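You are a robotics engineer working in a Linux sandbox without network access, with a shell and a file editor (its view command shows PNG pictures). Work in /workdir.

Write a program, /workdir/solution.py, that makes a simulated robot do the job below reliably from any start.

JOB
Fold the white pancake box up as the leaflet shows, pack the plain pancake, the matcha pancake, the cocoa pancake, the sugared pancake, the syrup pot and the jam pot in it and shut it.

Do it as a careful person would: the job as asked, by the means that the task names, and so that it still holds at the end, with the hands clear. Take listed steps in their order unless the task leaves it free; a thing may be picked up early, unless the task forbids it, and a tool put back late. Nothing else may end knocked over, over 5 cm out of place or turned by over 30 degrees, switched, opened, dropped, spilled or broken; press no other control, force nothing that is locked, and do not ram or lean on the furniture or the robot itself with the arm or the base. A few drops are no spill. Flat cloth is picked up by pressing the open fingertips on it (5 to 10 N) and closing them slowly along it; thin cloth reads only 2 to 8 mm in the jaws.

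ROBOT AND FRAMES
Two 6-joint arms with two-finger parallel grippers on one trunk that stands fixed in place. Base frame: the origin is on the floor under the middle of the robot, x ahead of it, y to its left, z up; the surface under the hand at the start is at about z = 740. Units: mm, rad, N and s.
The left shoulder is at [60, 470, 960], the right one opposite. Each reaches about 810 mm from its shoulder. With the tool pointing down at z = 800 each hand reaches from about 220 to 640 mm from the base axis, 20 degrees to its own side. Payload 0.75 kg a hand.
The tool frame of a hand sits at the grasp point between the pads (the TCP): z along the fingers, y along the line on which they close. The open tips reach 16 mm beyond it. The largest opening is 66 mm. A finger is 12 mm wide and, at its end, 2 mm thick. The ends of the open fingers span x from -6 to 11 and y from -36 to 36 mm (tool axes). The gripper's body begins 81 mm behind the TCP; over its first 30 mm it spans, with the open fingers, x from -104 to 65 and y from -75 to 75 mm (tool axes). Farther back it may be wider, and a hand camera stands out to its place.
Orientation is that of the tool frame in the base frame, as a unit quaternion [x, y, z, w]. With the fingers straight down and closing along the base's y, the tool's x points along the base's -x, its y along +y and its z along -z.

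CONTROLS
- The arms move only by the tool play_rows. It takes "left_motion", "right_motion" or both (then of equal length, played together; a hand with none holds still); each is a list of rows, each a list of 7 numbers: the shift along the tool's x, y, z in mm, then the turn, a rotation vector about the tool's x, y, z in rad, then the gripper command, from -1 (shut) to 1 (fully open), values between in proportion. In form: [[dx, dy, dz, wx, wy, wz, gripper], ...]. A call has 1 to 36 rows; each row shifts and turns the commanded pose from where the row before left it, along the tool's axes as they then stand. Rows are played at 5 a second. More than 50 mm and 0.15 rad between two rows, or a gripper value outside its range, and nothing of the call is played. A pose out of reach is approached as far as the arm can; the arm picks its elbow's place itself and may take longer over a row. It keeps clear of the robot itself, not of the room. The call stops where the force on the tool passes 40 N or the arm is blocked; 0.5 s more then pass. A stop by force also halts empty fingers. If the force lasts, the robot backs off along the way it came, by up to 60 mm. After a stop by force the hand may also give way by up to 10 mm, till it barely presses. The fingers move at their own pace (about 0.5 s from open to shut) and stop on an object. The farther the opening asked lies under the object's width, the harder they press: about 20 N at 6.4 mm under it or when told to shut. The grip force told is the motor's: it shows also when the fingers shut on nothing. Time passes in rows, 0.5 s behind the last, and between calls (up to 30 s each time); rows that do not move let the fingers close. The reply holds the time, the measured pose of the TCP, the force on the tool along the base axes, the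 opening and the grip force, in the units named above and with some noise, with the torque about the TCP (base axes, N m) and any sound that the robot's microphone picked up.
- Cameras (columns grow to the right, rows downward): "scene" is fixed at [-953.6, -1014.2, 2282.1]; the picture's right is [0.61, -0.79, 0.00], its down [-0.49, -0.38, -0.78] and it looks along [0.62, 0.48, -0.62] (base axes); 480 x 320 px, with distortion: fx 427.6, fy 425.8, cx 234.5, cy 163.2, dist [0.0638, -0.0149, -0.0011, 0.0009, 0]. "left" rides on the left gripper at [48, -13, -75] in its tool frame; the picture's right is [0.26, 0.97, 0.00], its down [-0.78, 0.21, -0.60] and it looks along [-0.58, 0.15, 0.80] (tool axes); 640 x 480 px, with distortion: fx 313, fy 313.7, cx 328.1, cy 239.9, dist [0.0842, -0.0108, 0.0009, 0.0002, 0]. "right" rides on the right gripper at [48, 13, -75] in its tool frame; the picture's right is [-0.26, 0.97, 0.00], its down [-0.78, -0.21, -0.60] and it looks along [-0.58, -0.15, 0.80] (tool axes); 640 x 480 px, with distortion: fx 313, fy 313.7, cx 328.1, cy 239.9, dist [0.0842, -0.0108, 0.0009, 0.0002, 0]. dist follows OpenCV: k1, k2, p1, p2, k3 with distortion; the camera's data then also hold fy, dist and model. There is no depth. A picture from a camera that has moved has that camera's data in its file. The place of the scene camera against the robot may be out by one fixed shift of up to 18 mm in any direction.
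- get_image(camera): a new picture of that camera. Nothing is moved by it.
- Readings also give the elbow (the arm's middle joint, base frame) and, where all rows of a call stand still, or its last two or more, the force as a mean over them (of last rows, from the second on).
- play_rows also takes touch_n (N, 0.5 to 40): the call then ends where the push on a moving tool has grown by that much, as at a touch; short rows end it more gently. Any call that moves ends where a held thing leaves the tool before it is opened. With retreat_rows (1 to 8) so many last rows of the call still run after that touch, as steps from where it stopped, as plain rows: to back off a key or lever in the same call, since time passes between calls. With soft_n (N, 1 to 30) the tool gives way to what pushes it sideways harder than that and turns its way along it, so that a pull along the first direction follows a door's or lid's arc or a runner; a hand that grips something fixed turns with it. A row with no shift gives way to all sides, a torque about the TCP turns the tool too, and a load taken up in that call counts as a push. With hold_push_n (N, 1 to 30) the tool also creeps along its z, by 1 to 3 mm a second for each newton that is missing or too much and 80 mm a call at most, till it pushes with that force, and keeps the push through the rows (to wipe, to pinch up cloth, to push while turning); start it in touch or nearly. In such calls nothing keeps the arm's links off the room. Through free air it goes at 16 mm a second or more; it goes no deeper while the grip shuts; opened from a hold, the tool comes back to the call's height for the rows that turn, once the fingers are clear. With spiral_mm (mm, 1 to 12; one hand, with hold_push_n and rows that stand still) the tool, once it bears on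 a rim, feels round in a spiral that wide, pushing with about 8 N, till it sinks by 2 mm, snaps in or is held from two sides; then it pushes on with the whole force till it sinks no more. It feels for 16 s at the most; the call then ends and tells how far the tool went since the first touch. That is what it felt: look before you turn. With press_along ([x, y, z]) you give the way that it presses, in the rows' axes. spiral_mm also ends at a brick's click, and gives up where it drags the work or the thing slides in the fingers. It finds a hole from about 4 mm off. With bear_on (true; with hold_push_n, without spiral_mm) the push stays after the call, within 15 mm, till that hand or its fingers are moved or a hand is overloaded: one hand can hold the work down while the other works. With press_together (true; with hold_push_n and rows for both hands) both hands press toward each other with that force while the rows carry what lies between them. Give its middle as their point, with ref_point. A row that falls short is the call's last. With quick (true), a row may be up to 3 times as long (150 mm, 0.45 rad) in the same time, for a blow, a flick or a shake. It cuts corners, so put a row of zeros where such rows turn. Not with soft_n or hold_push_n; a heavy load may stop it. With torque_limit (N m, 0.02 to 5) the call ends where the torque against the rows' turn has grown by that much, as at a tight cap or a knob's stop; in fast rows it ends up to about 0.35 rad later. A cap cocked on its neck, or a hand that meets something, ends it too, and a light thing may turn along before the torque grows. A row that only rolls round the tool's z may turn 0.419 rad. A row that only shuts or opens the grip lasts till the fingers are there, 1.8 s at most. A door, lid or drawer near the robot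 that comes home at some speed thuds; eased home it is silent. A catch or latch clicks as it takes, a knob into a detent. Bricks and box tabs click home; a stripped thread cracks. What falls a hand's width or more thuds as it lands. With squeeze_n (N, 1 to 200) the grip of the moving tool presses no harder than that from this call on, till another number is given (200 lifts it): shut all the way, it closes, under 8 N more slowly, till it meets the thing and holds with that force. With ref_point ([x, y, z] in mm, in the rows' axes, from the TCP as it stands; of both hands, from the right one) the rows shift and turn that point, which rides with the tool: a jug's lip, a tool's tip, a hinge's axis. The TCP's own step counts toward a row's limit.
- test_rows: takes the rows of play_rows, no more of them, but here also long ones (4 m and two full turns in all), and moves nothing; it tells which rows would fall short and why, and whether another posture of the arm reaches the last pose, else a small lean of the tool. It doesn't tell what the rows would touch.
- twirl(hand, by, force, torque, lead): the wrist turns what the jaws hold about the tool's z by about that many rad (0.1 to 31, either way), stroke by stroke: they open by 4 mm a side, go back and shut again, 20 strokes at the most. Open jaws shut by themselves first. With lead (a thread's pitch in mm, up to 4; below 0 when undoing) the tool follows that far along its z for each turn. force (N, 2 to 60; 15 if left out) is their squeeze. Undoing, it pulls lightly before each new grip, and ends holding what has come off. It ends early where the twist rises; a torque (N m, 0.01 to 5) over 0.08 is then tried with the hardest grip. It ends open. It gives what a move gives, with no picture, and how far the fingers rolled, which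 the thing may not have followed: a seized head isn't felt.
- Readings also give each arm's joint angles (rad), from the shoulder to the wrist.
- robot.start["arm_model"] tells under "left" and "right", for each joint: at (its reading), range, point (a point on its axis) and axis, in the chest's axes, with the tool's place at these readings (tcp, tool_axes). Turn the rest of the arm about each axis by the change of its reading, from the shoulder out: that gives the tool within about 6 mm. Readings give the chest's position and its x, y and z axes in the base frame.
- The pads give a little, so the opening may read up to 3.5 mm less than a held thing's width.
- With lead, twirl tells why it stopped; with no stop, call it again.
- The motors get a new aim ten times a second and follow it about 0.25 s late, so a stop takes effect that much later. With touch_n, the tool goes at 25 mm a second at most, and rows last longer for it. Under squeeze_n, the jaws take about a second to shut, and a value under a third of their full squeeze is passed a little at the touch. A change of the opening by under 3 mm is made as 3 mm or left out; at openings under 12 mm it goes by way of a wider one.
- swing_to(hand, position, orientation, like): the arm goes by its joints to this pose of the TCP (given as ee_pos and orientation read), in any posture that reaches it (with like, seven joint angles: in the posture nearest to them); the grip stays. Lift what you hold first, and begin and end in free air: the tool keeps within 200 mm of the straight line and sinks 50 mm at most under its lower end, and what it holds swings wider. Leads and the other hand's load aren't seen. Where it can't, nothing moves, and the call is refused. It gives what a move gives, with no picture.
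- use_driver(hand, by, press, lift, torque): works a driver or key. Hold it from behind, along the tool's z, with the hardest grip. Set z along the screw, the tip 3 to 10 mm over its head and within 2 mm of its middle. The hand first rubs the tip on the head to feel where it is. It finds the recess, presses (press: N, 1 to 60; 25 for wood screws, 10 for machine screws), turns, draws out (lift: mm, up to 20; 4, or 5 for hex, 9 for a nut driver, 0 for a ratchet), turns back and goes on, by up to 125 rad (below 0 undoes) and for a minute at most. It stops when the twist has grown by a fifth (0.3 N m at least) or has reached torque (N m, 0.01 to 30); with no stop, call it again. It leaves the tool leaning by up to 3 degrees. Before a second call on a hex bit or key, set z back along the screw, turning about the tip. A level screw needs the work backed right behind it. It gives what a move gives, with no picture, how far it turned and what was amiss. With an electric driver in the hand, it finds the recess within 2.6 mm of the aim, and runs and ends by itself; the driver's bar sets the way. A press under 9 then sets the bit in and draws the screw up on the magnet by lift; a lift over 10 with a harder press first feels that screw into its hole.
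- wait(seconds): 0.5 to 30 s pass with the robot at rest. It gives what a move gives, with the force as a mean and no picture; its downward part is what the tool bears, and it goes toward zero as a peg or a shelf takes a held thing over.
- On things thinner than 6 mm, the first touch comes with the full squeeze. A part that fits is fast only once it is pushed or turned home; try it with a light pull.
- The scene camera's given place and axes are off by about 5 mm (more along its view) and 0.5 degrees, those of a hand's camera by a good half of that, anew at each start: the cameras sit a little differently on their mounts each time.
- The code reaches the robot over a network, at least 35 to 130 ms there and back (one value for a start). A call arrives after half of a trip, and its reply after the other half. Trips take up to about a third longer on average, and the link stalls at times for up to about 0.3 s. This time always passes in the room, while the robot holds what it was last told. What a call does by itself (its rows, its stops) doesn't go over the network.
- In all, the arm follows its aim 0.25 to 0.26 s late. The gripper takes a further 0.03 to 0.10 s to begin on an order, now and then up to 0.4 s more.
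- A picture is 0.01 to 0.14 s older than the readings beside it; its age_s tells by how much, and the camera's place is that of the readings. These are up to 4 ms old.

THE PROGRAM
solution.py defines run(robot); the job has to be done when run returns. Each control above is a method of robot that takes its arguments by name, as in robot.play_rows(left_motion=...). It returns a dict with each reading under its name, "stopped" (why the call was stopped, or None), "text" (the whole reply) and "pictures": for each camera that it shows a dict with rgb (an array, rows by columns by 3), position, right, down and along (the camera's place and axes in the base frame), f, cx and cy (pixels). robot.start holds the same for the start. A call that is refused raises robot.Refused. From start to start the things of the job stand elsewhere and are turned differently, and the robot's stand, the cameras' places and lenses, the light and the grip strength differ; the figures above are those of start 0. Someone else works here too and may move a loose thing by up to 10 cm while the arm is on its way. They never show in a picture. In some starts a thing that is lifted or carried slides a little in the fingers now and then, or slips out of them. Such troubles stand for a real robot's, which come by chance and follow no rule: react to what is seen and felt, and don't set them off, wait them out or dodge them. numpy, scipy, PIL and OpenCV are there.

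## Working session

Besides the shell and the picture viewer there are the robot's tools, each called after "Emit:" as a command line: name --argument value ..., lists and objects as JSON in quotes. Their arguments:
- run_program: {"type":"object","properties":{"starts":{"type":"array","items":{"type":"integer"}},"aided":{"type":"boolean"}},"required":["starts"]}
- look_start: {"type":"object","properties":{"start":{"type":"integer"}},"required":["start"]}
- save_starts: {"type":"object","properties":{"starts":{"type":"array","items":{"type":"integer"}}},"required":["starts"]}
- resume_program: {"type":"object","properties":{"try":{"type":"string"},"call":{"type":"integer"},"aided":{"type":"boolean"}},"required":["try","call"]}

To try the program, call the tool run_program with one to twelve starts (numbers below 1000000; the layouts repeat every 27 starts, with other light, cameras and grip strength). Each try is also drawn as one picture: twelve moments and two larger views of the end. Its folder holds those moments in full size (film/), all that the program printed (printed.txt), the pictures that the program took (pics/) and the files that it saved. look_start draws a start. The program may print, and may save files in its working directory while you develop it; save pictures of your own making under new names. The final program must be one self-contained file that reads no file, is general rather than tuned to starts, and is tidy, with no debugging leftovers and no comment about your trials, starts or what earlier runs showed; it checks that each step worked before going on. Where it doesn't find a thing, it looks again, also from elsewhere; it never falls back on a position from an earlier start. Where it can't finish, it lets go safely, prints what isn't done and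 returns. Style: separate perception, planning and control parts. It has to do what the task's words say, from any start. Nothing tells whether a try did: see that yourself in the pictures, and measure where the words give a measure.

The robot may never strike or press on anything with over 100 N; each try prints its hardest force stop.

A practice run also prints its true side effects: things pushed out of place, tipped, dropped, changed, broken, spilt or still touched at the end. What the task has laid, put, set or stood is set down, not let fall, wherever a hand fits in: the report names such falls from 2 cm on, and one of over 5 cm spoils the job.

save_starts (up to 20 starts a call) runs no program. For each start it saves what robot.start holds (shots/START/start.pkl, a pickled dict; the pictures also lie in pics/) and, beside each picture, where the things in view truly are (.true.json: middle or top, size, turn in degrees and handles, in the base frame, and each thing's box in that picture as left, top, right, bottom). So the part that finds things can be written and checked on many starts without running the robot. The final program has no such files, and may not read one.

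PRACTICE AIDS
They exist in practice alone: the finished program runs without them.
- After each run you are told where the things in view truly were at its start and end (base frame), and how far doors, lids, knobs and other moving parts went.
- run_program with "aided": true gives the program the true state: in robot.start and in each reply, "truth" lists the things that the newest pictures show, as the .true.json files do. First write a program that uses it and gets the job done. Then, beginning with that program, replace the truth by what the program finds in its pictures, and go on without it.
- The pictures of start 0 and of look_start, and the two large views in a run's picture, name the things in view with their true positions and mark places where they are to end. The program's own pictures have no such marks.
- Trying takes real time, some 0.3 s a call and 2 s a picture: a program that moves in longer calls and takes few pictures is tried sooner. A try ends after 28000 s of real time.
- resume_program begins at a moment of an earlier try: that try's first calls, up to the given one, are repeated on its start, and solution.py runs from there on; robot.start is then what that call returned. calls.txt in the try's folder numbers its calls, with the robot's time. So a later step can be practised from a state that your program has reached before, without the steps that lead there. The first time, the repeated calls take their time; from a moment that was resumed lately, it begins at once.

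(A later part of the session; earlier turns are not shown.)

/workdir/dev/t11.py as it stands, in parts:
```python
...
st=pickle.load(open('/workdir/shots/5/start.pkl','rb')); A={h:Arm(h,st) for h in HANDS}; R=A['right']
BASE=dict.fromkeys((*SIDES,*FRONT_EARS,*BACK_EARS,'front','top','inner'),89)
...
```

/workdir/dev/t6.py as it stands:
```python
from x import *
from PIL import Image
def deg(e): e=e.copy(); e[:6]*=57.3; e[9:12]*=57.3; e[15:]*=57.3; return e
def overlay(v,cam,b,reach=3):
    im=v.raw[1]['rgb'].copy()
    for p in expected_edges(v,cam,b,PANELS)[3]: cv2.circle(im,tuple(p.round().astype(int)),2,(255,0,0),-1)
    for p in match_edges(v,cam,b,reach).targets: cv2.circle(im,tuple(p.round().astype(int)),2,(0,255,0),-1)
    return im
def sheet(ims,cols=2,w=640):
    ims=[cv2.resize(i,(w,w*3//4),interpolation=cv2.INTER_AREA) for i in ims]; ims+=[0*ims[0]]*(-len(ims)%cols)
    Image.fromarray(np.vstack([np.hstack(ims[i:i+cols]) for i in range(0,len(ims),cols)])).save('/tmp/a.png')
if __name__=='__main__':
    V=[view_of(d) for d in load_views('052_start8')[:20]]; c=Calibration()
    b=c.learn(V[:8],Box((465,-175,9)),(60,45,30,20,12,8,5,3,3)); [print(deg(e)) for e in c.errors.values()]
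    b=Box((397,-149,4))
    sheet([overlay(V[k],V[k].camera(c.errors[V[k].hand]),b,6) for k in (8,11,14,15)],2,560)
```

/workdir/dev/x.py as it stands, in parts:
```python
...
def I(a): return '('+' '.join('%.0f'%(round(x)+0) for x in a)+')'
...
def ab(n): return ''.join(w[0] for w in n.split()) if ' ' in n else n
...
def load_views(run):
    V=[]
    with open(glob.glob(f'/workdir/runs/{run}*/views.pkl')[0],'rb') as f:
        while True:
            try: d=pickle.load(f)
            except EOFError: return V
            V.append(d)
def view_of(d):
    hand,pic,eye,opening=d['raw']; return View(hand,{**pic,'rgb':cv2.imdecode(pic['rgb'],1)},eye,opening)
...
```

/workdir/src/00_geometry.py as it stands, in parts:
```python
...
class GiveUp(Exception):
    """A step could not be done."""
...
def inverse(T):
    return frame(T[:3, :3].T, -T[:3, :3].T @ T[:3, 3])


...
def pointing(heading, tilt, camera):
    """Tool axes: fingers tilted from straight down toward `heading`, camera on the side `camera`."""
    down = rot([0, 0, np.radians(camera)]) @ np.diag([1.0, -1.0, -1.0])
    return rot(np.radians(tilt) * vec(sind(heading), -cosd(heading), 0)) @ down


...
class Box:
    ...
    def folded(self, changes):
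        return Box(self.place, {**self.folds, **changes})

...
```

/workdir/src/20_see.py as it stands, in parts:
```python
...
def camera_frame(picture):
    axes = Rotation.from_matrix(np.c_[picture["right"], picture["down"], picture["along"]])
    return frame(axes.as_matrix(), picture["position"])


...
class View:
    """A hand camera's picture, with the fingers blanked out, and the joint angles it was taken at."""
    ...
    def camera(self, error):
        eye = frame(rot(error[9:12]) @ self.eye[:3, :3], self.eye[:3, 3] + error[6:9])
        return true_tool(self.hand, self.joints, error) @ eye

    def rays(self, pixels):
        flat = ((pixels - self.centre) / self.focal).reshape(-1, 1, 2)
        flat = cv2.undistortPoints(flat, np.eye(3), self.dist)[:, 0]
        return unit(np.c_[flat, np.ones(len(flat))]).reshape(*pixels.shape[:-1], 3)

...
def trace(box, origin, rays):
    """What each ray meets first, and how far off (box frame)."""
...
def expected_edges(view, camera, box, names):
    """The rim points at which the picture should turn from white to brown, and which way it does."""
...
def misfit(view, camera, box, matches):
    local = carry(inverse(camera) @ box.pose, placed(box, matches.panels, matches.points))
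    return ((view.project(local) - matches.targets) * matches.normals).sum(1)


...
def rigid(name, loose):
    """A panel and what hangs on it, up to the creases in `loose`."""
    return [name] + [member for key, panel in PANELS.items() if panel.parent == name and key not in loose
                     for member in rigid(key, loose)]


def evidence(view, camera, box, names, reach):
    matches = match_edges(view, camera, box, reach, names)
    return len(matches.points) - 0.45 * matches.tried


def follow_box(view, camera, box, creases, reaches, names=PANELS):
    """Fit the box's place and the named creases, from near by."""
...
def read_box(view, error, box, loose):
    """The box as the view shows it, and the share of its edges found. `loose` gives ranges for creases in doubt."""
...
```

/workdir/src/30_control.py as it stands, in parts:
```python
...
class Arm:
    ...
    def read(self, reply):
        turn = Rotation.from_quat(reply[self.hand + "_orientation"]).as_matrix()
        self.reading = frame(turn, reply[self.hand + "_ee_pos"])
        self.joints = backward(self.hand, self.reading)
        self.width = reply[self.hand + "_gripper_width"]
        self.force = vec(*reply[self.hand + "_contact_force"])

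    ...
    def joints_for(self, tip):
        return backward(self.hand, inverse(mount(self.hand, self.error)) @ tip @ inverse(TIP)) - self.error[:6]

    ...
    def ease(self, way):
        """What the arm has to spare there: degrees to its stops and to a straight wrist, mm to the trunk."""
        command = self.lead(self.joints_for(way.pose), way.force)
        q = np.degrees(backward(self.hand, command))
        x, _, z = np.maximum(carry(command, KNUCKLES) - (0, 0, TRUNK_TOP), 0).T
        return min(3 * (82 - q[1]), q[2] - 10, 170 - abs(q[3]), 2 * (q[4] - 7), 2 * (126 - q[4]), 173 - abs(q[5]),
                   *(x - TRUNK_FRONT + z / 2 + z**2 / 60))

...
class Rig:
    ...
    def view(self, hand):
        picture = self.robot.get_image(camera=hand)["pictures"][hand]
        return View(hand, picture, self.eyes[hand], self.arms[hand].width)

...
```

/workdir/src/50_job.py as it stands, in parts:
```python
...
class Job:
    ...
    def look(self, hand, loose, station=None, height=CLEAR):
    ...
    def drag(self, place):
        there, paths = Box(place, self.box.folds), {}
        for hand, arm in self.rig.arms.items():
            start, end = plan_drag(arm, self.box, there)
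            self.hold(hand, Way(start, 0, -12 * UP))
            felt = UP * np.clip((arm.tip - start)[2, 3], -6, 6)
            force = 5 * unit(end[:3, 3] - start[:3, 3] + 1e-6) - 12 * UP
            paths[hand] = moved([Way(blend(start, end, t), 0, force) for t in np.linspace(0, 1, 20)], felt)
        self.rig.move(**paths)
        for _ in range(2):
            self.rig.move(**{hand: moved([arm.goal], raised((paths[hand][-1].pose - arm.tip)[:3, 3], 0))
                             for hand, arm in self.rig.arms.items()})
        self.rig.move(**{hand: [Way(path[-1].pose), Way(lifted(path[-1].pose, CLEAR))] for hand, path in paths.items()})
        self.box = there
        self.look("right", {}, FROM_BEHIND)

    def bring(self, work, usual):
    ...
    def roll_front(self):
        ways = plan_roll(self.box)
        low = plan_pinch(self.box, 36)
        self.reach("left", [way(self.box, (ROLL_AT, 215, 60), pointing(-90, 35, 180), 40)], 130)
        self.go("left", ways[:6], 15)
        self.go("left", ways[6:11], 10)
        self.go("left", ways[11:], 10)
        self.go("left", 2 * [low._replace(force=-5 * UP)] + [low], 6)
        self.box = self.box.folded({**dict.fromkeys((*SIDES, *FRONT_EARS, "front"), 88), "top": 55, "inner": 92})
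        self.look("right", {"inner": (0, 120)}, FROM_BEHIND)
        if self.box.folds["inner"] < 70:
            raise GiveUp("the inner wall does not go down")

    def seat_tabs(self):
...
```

```bash
cd /workdir; dev/lg 1; dev/vb 'seat_tabs\|roll_front\|hold\|pinch' 1 30 | cut -c1-112
```

```text
== 064_start8
 644 r (391 -114 0) d(3 5 0) s0.8 inner 68/99
GIVEUP the inner wall does not go down

630 roll_front:211 l (-30 219 60) e(2 1 1) F(1 0 0) w39 (387 -120 0) front 34 top 12 inner 13 ns 83 fs 83
633 roll_front:212 l (-29 96 73) e(-2 0 -1) F(0 0 0) w64 (387 -120 0) front 87 top 18 inner 19 nfe 89 fs 83
635 roll_front:213 l (-28 76 44) e(-1 -1 4) F(-3 2 4) w64 (387 -120 0) front 91 top 43 inner 36 nfe 95 fs 83
638 roll_front:214 l (-28 73 21) e(0 -3 7) F(0 0 3) w39 (387 -120 0) front 90 top 51 inner 81 nfe 93 fs 85
641 roll_front:215 l (-28 69 8) e(-1 -1 0) F(2 -7 -1) w36 (387 -119 0) front 88 top 47 inner 99 ns 86 nfe 89
```

```bash
cd /workdir; python3 - <<'E'
p='src/50_job.py'; s=open(p).read()
s=s.replace('''        self.look("right", {"inner": (0, 120)}, FROM_BEHIND)
        if self.box.folds["inner"] < 70:
            raise GiveUp("the inner wall does not go down")
''','''        self.look("right", {}, FROM_BEHIND)
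''')
open(p,'w').write(s)
E
```

```text
(no output)
```

Emit:
resume_program --try "059_start8" --call 168 --aided true

```text
start 8: the program ran to its end; ended at 717 s after 43 calls; force stops 0; side effects: pancake box front is still touched; pancake box inner is still touched; pancake box left side is still touched; picture: runs/065_start8/film.png
truly, at the start (base frame, mm): white pancake box middle [459.0, -165.0, 741.0], turned -170.0 degrees; plain pancake middle [581.0, 218.0, 756.0], turned -111.0 degrees; white pancake box inside top [460.0, -167.0, 743.0], turned -170.0 degrees; matcha pancake middle [612.0, 298.0, 756.0], turned -31.0 degrees; cocoa pancake middle [497.0, 251.0, 756.0], turned 49.0 degrees; sugared pancake middle [528.0, 331.0, 756.0], turned 129.0 degrees; syrup pot middle [413.0, 283.0, 756.0], turned 69.0 degrees; jam pot middle [444.0, 364.0, 756.0], turned 69.0 degrees; steel tray middle [511.0, 292.0, 746.0], turned 69.0 degrees; white pancake box right front ear middle [315.0, -81.0, 741.0], turned to -0.0 degrees (shut 90.0, open 0.0); white pancake box right side middle [333.0, -187.0, 741.0], turned to 0.0 degrees (shut 90.0, open 0.0); white pancake box wall top middle [436.0, -29.0, 741.0], turned to -0.0 degrees (shut 90.0, open 0.0); white pancake box inner wall middle [431.0, 0.0, 741.0], turned to -0.0 degrees (shut 90.0, open 0.0); white pancake box front wall middle [441.0, -59.0, 741.0], turned to -0.0 degrees (shut 90.0, open 0.0); white pancake box right back ear middle [352.0, -293.0, 741.0], turned to 0.0 degrees (shut 90.0, open 0.0); white pancake box left front ear middle [567.0, -37.0, 741.0], turned to -0.0 degrees (shut 90.0, open 0.0)
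truly, at the end (base frame, mm): white pancake box middle [389.0, -117.0, 742.0], turned 179.0 degrees; plain pancake middle [581.0, 218.0, 756.0], turned -111.0 degrees; white pancake box inside top [389.0, -119.0, 743.0], turned 179.0 degrees; matcha pancake middle [612.0, 298.0, 756.0], turned -31.0 degrees; cocoa pancake middle [497.0, 251.0, 756.0], turned 49.0 degrees; sugared pancake middle [528.0, 331.0, 756.0], turned 129.0 degrees; syrup pot middle [413.0, 283.0, 756.0], turned 69.0 degrees; jam pot middle [444.0, 364.0, 756.0], turned 69.0 degrees; white pancake box front wall middle [391.0, -36.0, 768.0], turned to 90.2 degrees (shut 90.0, open 0.0); white pancake box inner wall middle [391.0, -43.0, 772.0], turned to 116.3 degrees (shut 90.0, open 0.0); white pancake box right front ear middle [318.0, -38.0, 770.0], turned to 89.7 degrees (shut 90.0, open 0.0); white pancake box wall top middle [391.0, -39.0, 797.0], turned to 60.1 degrees (shut 90.0, open 0.0); white pancake box left side middle [491.0, -119.0, 768.0], turned to 88.9 degrees (shut 90.0, open 0.0); white pancake box left back ear middle [460.0, -198.0, 769.0], turned to 87.4 degrees (shut 90.0, open 0.0); white pancake box right back ear middle [315.0, -195.0, 770.0], turned to 88.3 degrees (shut 90.0, open 0.0); white pancake box back wall middle [387.0, -226.0, 742.0], turned to 0.0 degrees (shut 90.0, open 0.0)
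truly, parts that move: white pancake box right front ear turns from 90 (shut) to 0 (open) degrees: -0 at the start, -0 to 95 on the way, 89.7 at the end; white pancake box right side turns from 90 (shut) to 0 (open) degrees: 0 at the start, 0 to 88.3 on the way, 88 at the end; white pancake box wall top turns from 90 (shut) to 0 (open) degrees: -0 at the start, -0 to 68.2 on the way, 60.1 at the end; white pancake box inner wall turns from 90 (shut) to 0 (open) degrees: -0 at the start, -0 to 118.3 on the way, 116.3 at the end; white pancake box front wall turns from 90 (shut) to 0 (open) degrees: -0 at the start, -0 to 91 on the way, 90.2 at the end; white pancake box right back ear turns from 90 (shut) to 0 (open) degrees: 0 at the start, 0 to 88.9 on the way, 88.3 at the end; white pancake box left front ear turns from 90 (shut) to 0 (open) degrees: -0 at the start, -0 to 94.1 on the way, 89.7 at the end; white pancake box back wall turns from 90 (shut) to 0 (open) degrees: 0 at the start, 0 to 0 on the way, 0 at the end
```

```bash
cd /workdir; dev/lg 1; dev/vb 'seat_tabs\|hold\|pinch' 1 30 | cut -c1-102
```

```text
== 065_start8
   ! 638 stopped in row 8 (left hand): the held thing left the tool; the commanded pose is now the measured one
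 648 r (392 -114 0) d(4 4 0) s0.8
GIVEUP the tabs do not click
roll_front/179
653 hold:58 r (43 79 69) e(-2 1 -3) F(-4 -3 -2) w0 (388 -118 0) front 88 top 48 inner 100 ns 86 nfe 89
655 hold:59 r (43 78 57) e(-1 1 3) F(-3 -1 28) w0 (388 -117 0) front 88 top 52 inner 95 ns 86 nfe 89 f
658 pinch:225 l (-27 75 8) e(-3 0 -3) F(0 -2 0) w24 (384 -112 -3) front 89 top 54 inner 108 ns 87 nfe 
676 seat_tabs:231 r (42 76 57) e(1 -1 1) F(0 0 3) w0 (389 -115 0) front 90 top 63 inner 116 ns 88 nfe 
678 pinch:225 l (-28 80 8) e(-2 2 -2) F(-2 5 0) w9 (389 -116 0) front 90 top 63 inner 116 ns 88 nfe 90
679 pinch:225 l (-28 80 8) e(-2 2 -1) F(-2 5 0) w9 (389 -116 0) front 90 top 63 inner 116 ns 88 nfe 90
681 seat_tabs:234 r (42 77 57) e(2 -1 1) F(6 1 23) w0 (389 -116 0) front 90 top 64 inner 116 ns 88 nfe
683 pinch:225 l (-28 79 8) e(-2 0 -2) F(1 -5 0) w14 (389 -116 0) front 90 top 64 inner 110 ns 88 nfe 9
685 seat_tabs:231 r (42 78 57) e(-4 -10 -26) F(0 -2 -6) w0 (389 -117 0) front 90 top 64 inner 111 ns 8
687 pinch:225 l (-28 82 8) e(-2 0 0) F(0 -3 2) w8 (388 -118 -1) front 90 top 68 inner 112 ns 88 nfe 90
688 pinch:225 l (-28 82 8) e(-2 0 0) F(-1 -1 2) w9 (388 -118 -1) front 90 top 68 inner 112 ns 88 nfe 9
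690 seat_tabs:234 r (42 79 57) e(-6 -17 -36) F(3 2 1) w0 (389 -118 0) front 90 top 68 inner 112 ns 88 
691 pinch:225 l (-29 81 8) e(-1 0 0) F(-3 5 1) w12 (389 -118 -1) front 90 top 61 inner 115 ns 88 nfe 9
693 seat_tabs:231 r (41 79 57) e(-5 -9 -27) F(1 -2 -5) w0 (390 -118 0) front 90 top 61 inner 115 ns 88
695 pinch:225 l (-30 83 8) e(-1 -1 0) F(1 -7 4) w8 (391 -119 0) front 90 top 62 inner 118 ns 88 nfe 90
696 pinch:225 l (-29 82 8) e(-2 0 0) F(-2 3 1) w8 (390 -118 0) front 90 top 62 inner 118 ns 88 nfe 90 
698 seat_tabs:234 r (41 79 57) e(-6 -16 -39) F(0 1 4) w0 (390 -118 0) front 90 top 62 inner 118 ns 88 
700 pinch:225 l (-29 80 8) e(-1 0 0) F(2 -4 1) w12 (390 -117 0) front 90 top 60 inner 116 ns 88 nfe 90
702 seat_tabs:231 r (41 79 57) e(-5 -9 -30) F(0 -2 -6) w0 (390 -118 0) front 90 top 60 inner 116 ns 88
704 pinch:225 l (-30 82 8) e(0 0 2) F(1 -4 2) w8 (391 -118 0) front 90 top 61 inner 118 ns 88 nfe 90 f
705 pinch:225 l (-29 82 8) e(-1 0 2) F(-3 4 1) w8 (390 -118 0) front 90 top 61 inner 118 ns 88 nfe 90 
707 seat_tabs:234 r (41 79 57) e(-5 -17 -39) F(5 2 5) w0 (390 -118 0) tilt 1 front 90 top 61 inner 118
708 pinch:225 l (-30 80 8) e(-1 1 0) F(-3 4 0) w12 (390 -117 -1) front 90 top 60 inner 116 ns 88 nfe 9
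710 seat_tabs:231 r (40 79 57) e(-4 -10 -29) F(1 -2 -6) w0 (390 -117 -1) front 90 top 60 inner 116 ns 
712 pinch:225 l (-29 82 8) e(-1 0 1) F(-2 3 1) w8 (389 -118 -1) front 90 top 61 inner 118 ns 88 nfe 90
714 pinch:225 l (-29 82 8) e(-1 0 1) F(-2 2 1) w8 (389 -118 -1) front 90 top 61 inner 118 ns 88 nfe 90
716 seat_tabs:234 r (41 80 57) e(-5 -17 -41) F(4 3 6) w0 (389 -118 -1) front 90 top 61 inner 118 ns 88
717 pinch:225 l (-29 80 8) e(0 1 1) F(-2 5 -1) w12 (389 -117 -1) front 90 top 60 inner 116 ns 88 nfe 9
```

```bash
cd /workdir; grep -h "bend_side\|look\|bend_ear" runs/058_start8/verb.txt | cut -c1-130; echo; for s in 0 14 8; do grep -h "bend_side" runs/056_start$s/verb.txt | cut -c1-110; done
```

```text
 look 196 r (415 -143 -1) d(3 5 1) s1.0 
225 bend_side:148 r (-50 -16 24) e(0 1 6) F(-9 -4 9) w29 (415 -145 0) ns 144 nfe -20 nbe -20
248 bend_side:150 r (-96 -14 42) e(0 -2 0) F(2 1 -1) w28 (415 -145 0) ns 87 nfe -11 nbe -11
 look 255 r (419 -140 1) d(4 5 1) s0.9 ns 84/87 fs 0/0
264 bend_side:147 r (-126 -14 16) e(0 -1 0) F(0 -2 1) w66 (415 -145 0) ns 87 nfe -11 nbe -11
269 bend_side:148 r (-43 -16 20) e(-2 -2 6) F(-8 -8 12) w29 (415 -144 0) ns 152 nfe -45 nbe -45
292 bend_side:150 r (-90 -15 43) e(-1 0 0) F(-1 0 0) w28 (415 -144 0) ns 92 nfe -32 nbe -32
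 look 299 r (418 -139 1) d(3 5 1) s0.9 ns 92/92 fs -0/0
321 bend_side:148 r (54 -14 24) e(6 1 10) F(4 0 4) w29 (414 -144 0) ns 92 fs 138 ffe -6 fbe -6
344 bend_side:150 r (101 -12 42) e(-1 -1 -2) F(-2 -1 -1) w28 (413 -144 0) ns 92 nfe -32 fs 83 ffe -1 fbe -1
 look 351 r (417 -140 0) d(4 4 0) s0.9 ns 91/92 fs 83/83
359 bend_side:147 r (134 -12 16) e(-2 1 -2) F(-4 -3 0) w66 (413 -144 0) ns 92 nfe -32 fs 83 ffe -1 fbe -1
363 bend_side:148 r (50 -14 19) e(5 3 14) F(1 0 10) w28 (413 -144 0) ns 92 fs 144 ffe -22 fbe -22
386 bend_side:150 r (97 -13 44) e(-2 -1 -1) F(-5 -3 -1) w28 (413 -144 0) ns 92 nfe -32 fs 88 ffe -13 fbe -13
 look 393 r (416 -140 0) d(3 4 0) s0.7 ns 92/92 fs 87/88
404 bend_ear:162 r (98 -116 17) e(-2 -1 -1) F(0 1 -1) w60 (413 -144 0) ns 92 ffe -13 fbe -13
410 bend_ear:163 r (50 -35 13) e(-3 -1 -2) F(-4 -1 -1) w60 (413 -144 0) ns 92 fs 82 ffe -13 fbe 148
425 bend_ear:165 r (51 -113 18) e(-1 -1 -1) F(-2 0 0) w60 (412 -144 0) ns 92 fbe 88
 look 428 r (416 -139 0) d(4 5 0) s0.8 ns 92/92 fs 78/78 fbe 88/88
433 bend_ear:162 r (-99 -119 42) e(0 0 0) F(-1 0 -1) w63 (415 -141 0) nbe -29 fs 78 ffe -13

196 bend_side:148 r (-57 -15 30) e(1 0 3) F(-6 -1 6) w29 (413 -126 3) ns 139 nfe -9 nbe -9
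218 bend_side:150 r (-101 -13 41) e(0 0 0) F(-2 -1 -1) w28 (413 -126 3) ns 83
   ~ bend_side:148 right j2 81 j3 16 j4 13 j5 67..88 j6 122
248 bend_side:148 r (56 -14 30) e(3 2 5) F(6 3 2) w29 (410 -124 3) ns 83 fs 136 ffe -2 fbe -2
271 bend_side:150 r (101 -11 41) e(0 -1 1) F(-6 -3 -1) w28 (410 -125 3) ns 83 fs 82
270 bend_side:148 r (-49 -13 30) e(1 0 4) F(-6 -2 8) w28 (414 -149 2) ns 140 nfe -10 nbe -10
293 bend_side:150 r (-95 -10 41) e(0 -1 0) F(0 -1 0) w28 (415 -149 2) ns 83
322 bend_side:148 r (60 -12 30) e(3 2 6) F(3 1 2) w29 (414 -149 1) ns 83 fs 136 ffe -4 fbe -4
345 bend_side:150 r (106 -9 41) e(0 0 -1) F(0 0 0) w28 (413 -149 1) ns 83 fs 82
198 bend_side:148 r (-53 -17 30) e(0 0 3) F(-4 -1 6) w28 (417 -140 2) ns 138 nfe -8 nbe -8
221 bend_side:150 r (-98 -15 41) e(-1 -2 2) F(-2 -1 -1) w28 (417 -140 2) ns 83
251 bend_side:148 r (56 -14 30) e(3 2 6) F(10 4 3) w29 (417 -140 2) ns 82 fs 137 ffe -4 fbe -4
274 bend_side:150 r (102 -12 41) e(0 0 1) F(-6 -3 -1) w28 (416 -140 2) ns 82 fs 83
```

```bash
cd /workdir/dev; python3 - <<'E'
from t6 import *
V=[d for d in load_views('063') if d['tag'].startswith('box')]; ims=[]
for d in V:
    if round(d['time']) in (854,879,893,1067,1138,1206):
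        v=view_of(d); b,s=read_box(v,d['error'],Box(*d['prior']),d['loose'])
        ims.append(overlay(v,v.camera(d['error']),b))
sheet(ims,3,520)
E
```

```text
(no output)
```

View /tmp/a.png

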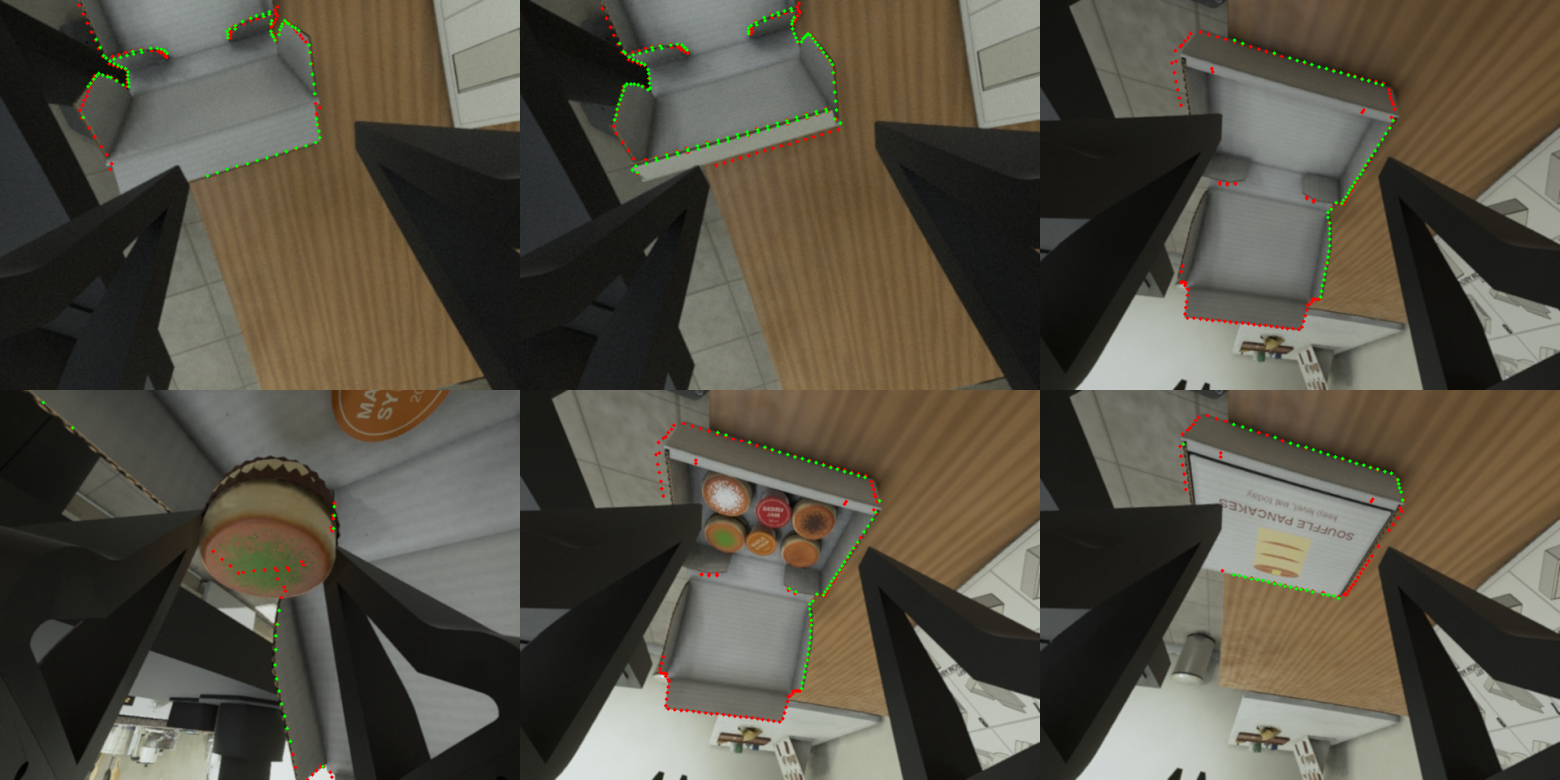

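```bash
cd /workdir/dev; cat > t13.py <<'E'
"""offline check of read_box on stored views"""
from t6 import *
import x as X
def check(runs,fn=None,only=None):
    for run in runs:
        for d in load_views(run):
            if not d['tag'].startswith('box') or (only and not only(d)): continue
            v=view_of(d); t=time.time(); b,s=(fn or X.read_box)(v,d['error'],Box(*d['prior']),d['loose'])
            print(run,'%.0f'%d['time'],v.hand[0],'d'+I(b.place-d['place']),'s%.2f'%s,*[f"{ab(n)} {b.folds[n]:.0f}/{d['folds'][n]:.0f}" for n in d['loose']],'%.1fs'%(time.time()-t))
if __name__=='__main__': check(sys.argv[1:])
E
python3 - <<'E'
from t13 import *
def rb(view, error, box, loose):
    camera = view.camera(error)
    box, _ = follow_box(view, camera, box, (), (20, 12, 8, 8, 4), rigid("base", loose))
    for name, (low, high) in loose.items():
        angles = np.arange(low, high, 2.0)
        scores = [evidence(view, camera, box.folded({name: angle}), rigid(name, loose), 3.5) for angle in angles]
        box = box.folded({name: angles[np.argmax(np.convolve(scores, (1, 2, 3, 2, 1), "same"))]})
    return follow_box(view, camera, box, list(loose), (8,8,8,8,6, 4, 3, 3))
check(['063','059'],rb)
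E
cat > t14.py <<'E'
from t11 import *
L=A['left']; pic=st['pictures']['left']; eye=inverse(L.reading)@camera_frame(pic); V=View('left',{**pic,'rgb':0*pic['rgb']+100},eye,66)
names=['back','lid']
def cov(b,T):
    cam=T@inverse(TIP)@eye; p,pts,n,px=expected_edges(V,cam,b,PANELS)
    if len(p)<20: return np.full(5,99.),0,0
    e=inverse(b.pose)@cam; r=V.rays(px+1.5*n)@e[:3,:3].T; k,_=trace(b,e[:3,3],r); hit=e[:3,3]+r*(-e[2,3]/np.minimum(r[:,2:],-1e-3))
    ok=(k==CUT)|((hit[:,0]>-70)&(hit[:,0]<230)&(hit[:,1]>-550)&(hit[:,1]<130))
    m=Matches(p[ok],pts[ok],n[ok],px[ok],0); x0=vec(*b.place,*[b.folds[k] for k in names])
    f=lambda x:misfit(V,cam,Box(x[:3],{**b.folds,**dict(zip(names,x[3:]))}),m)
    J=np.array([f(x0+d)-f(x0) for d in 1e-3*np.eye(5)])/1e-3
    return np.sqrt(np.diag(np.linalg.inv(J@J.T+1e-3*np.eye(5))))*10,ok.sum(),ok.mean()
res=[]
for u,v,z,(h,t),c in itertools.product((-50,0,50),(-20,20,60,100,145),(130,170,205),((0,0),(-90,15),(90,12),(180,15),(0,15),(-135,20),(-45,20)),(90,180,0,135)):
    Ts=[way(Box(p),(u,v,z),pointing(h,t,c)).pose for p in ((376,-52,0),(345,12,0))]
    e=min(L.ease(Way(T)) for T in Ts)
    if e<20: continue
    b=Box((376,-52,0)).folded({**BASE,'back':38,'lid':19,'flap':56,'near wing':87,'far wing':87}); s,n,sh=cov(b,Ts[0])
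    res.append((s@(1,1,1.5,.1,.1),(u,v,z,h,t,c),s,n,round(sh,2),e,I(np.degrees(L.joints_for(Ts[0])))))
res.sort(key=lambda r:r[0])
for r in res[:12]+[r for r in res if r[1]==(0,145,205,-90,15,90)]: print('%.1f'%r[0],*r[1:5],'e%.0f'%r[5],r[6])
E
python3 t14.py
```

```text
063 662 r d(0 2 1) s0.61 0.1s
063 703 r d(-1 3 2) s0.59 front 90/90 0.1s
063 760 r d(2 3 0) s0.79 back 45/44 lid 19/20 flap 0/-0 0.2s
063 812 r d(3 3 1) s0.74 back 46/45 lid 17/19 flap 2/1 nw 88/88 0.3s
063 854 r d(2 3 1) s0.73 back 46/46 lid 16/13 flap -11/-13 fw 86/87 0.4s
063 879 r d(2 3 0) s0.83 back 36/34 lid 20/20 flap 54/55 0.3s
063 893 l d(-2 3 2) s0.38 0.1s
063 932 l d(-1 7 0) s0.62 0.1s
063 968 l d(-2 4 0) s0.85 0.0s
063 1007 l d(-1 3 2) s0.57 0.1s
063 1033 l d(-2 8 0) s0.56 0.0s
063 1067 l d(5 0 -1) s0.38 0.1s
063 1095 l d(-2 4 0) s0.60 0.0s
063 1125 l d(-2 3 1) s0.73 0.1s
063 1138 l d(-2 3 2) s0.40 0.1s
063 1206 l d(-7 3 1) s0.66 lid 90/93 0.1s
059 370 r d(3 4 1) s0.97 0.1s
059 406 l d(2 5 1) s0.73 ns 74/74 fs 76/76 ffe 89/89 0.3s
059 433 l d(3 4 0) s0.67 ns 77/77 fs 76/76 nfe 87/88 0.3s
059 460 l d(2 5 1) s0.65 ns 84/83 fs 83/83 0.2s
059 510 l d(3 4 1) s0.65 ns 83/83 fs 83/83 0.2s
059 592 l d(3 5 1) s0.65 ns 83/83 fs 83/83 0.2s
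059 623 l d(2 4 1) s0.68 front 34/34 top -4/12 inner 30/13 0.2s
059 691 l d(2 5 1) s0.54 front 45/43 0.2s
4.5 (-50, 60, 205, 0, 0, 90) [1.2 1.1 0.6 4.2 8.2] 118 0.81 e28 (-60 51 38 0 91 30)
4.6 (-50, 60, 205, 0, 15, 90) [1.2 1.2 0.6 4.2 8.6] 132 0.87 e41 (-66 44 51 14 79 22)
4.9 (-50, -20, 170, -90, 15, 135) [1.7 0.8 0.7 4.9 8.7] 93 0.85 e23 (-61 57 34 -7 76 -15)
4.9 (-50, 20, 205, 0, 15, 90) [1.3 1.7 0.7 3.1 6.3] 109 0.85 e23 (-67 54 33 14 87 23)
5.0 (-50, 60, 170, 0, 15, 90) [ 1.2  1.1  0.5  7.3 12.1] 110 0.87 e46 (-66 45 56 14 73 21)
5.0 (-50, 60, 170, 0, 0, 90) [ 1.2  1.   0.5  7.3 12. ] 99 0.85 e34 (-60 51 44 0 85 30)
5.4 (-50, 20, 170, 0, 15, 135) [ 1.5  1.   0.8  6.2 10.7] 93 0.87 e29 (-67 54 40 14 81 -24)
5.4 (-50, 20, 205, -90, 15, 135) [1.7 1.  0.8 5.6 9.5] 101 0.86 e36 (-59 47 46 -8 74 -13)
5.5 (-50, 20, 170, -90, 15, 135) [ 1.5  0.9  0.8  6.9 11.9] 96 0.86 e41 (-59 48 51 -8 68 -12)
5.6 (-50, -20, 170, -45, 20, 135) [ 1.8  1.   0.8  6.1 10.4] 90 0.87 e35 (-66 52 45 8 65 -24)
5.6 (-50, 20, 130, -45, 20, 135) [ 1.2  0.9  0.8  9.  14.3] 86 0.86 e54 (-64 46 64 8 52 -24)
5.6 (-50, 60, 205, -90, 15, 90) [ 1.3  1.4  0.7  6.  12.3] 103 0.82 e49 (-57 39 60 -9 69 35)
7.9 (0, 145, 205, -90, 15, 90) [ 1.6  1.6  0.9 11.4 22.7] 111 0.77 e61 (-46 32 71 -11 67 48)
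```

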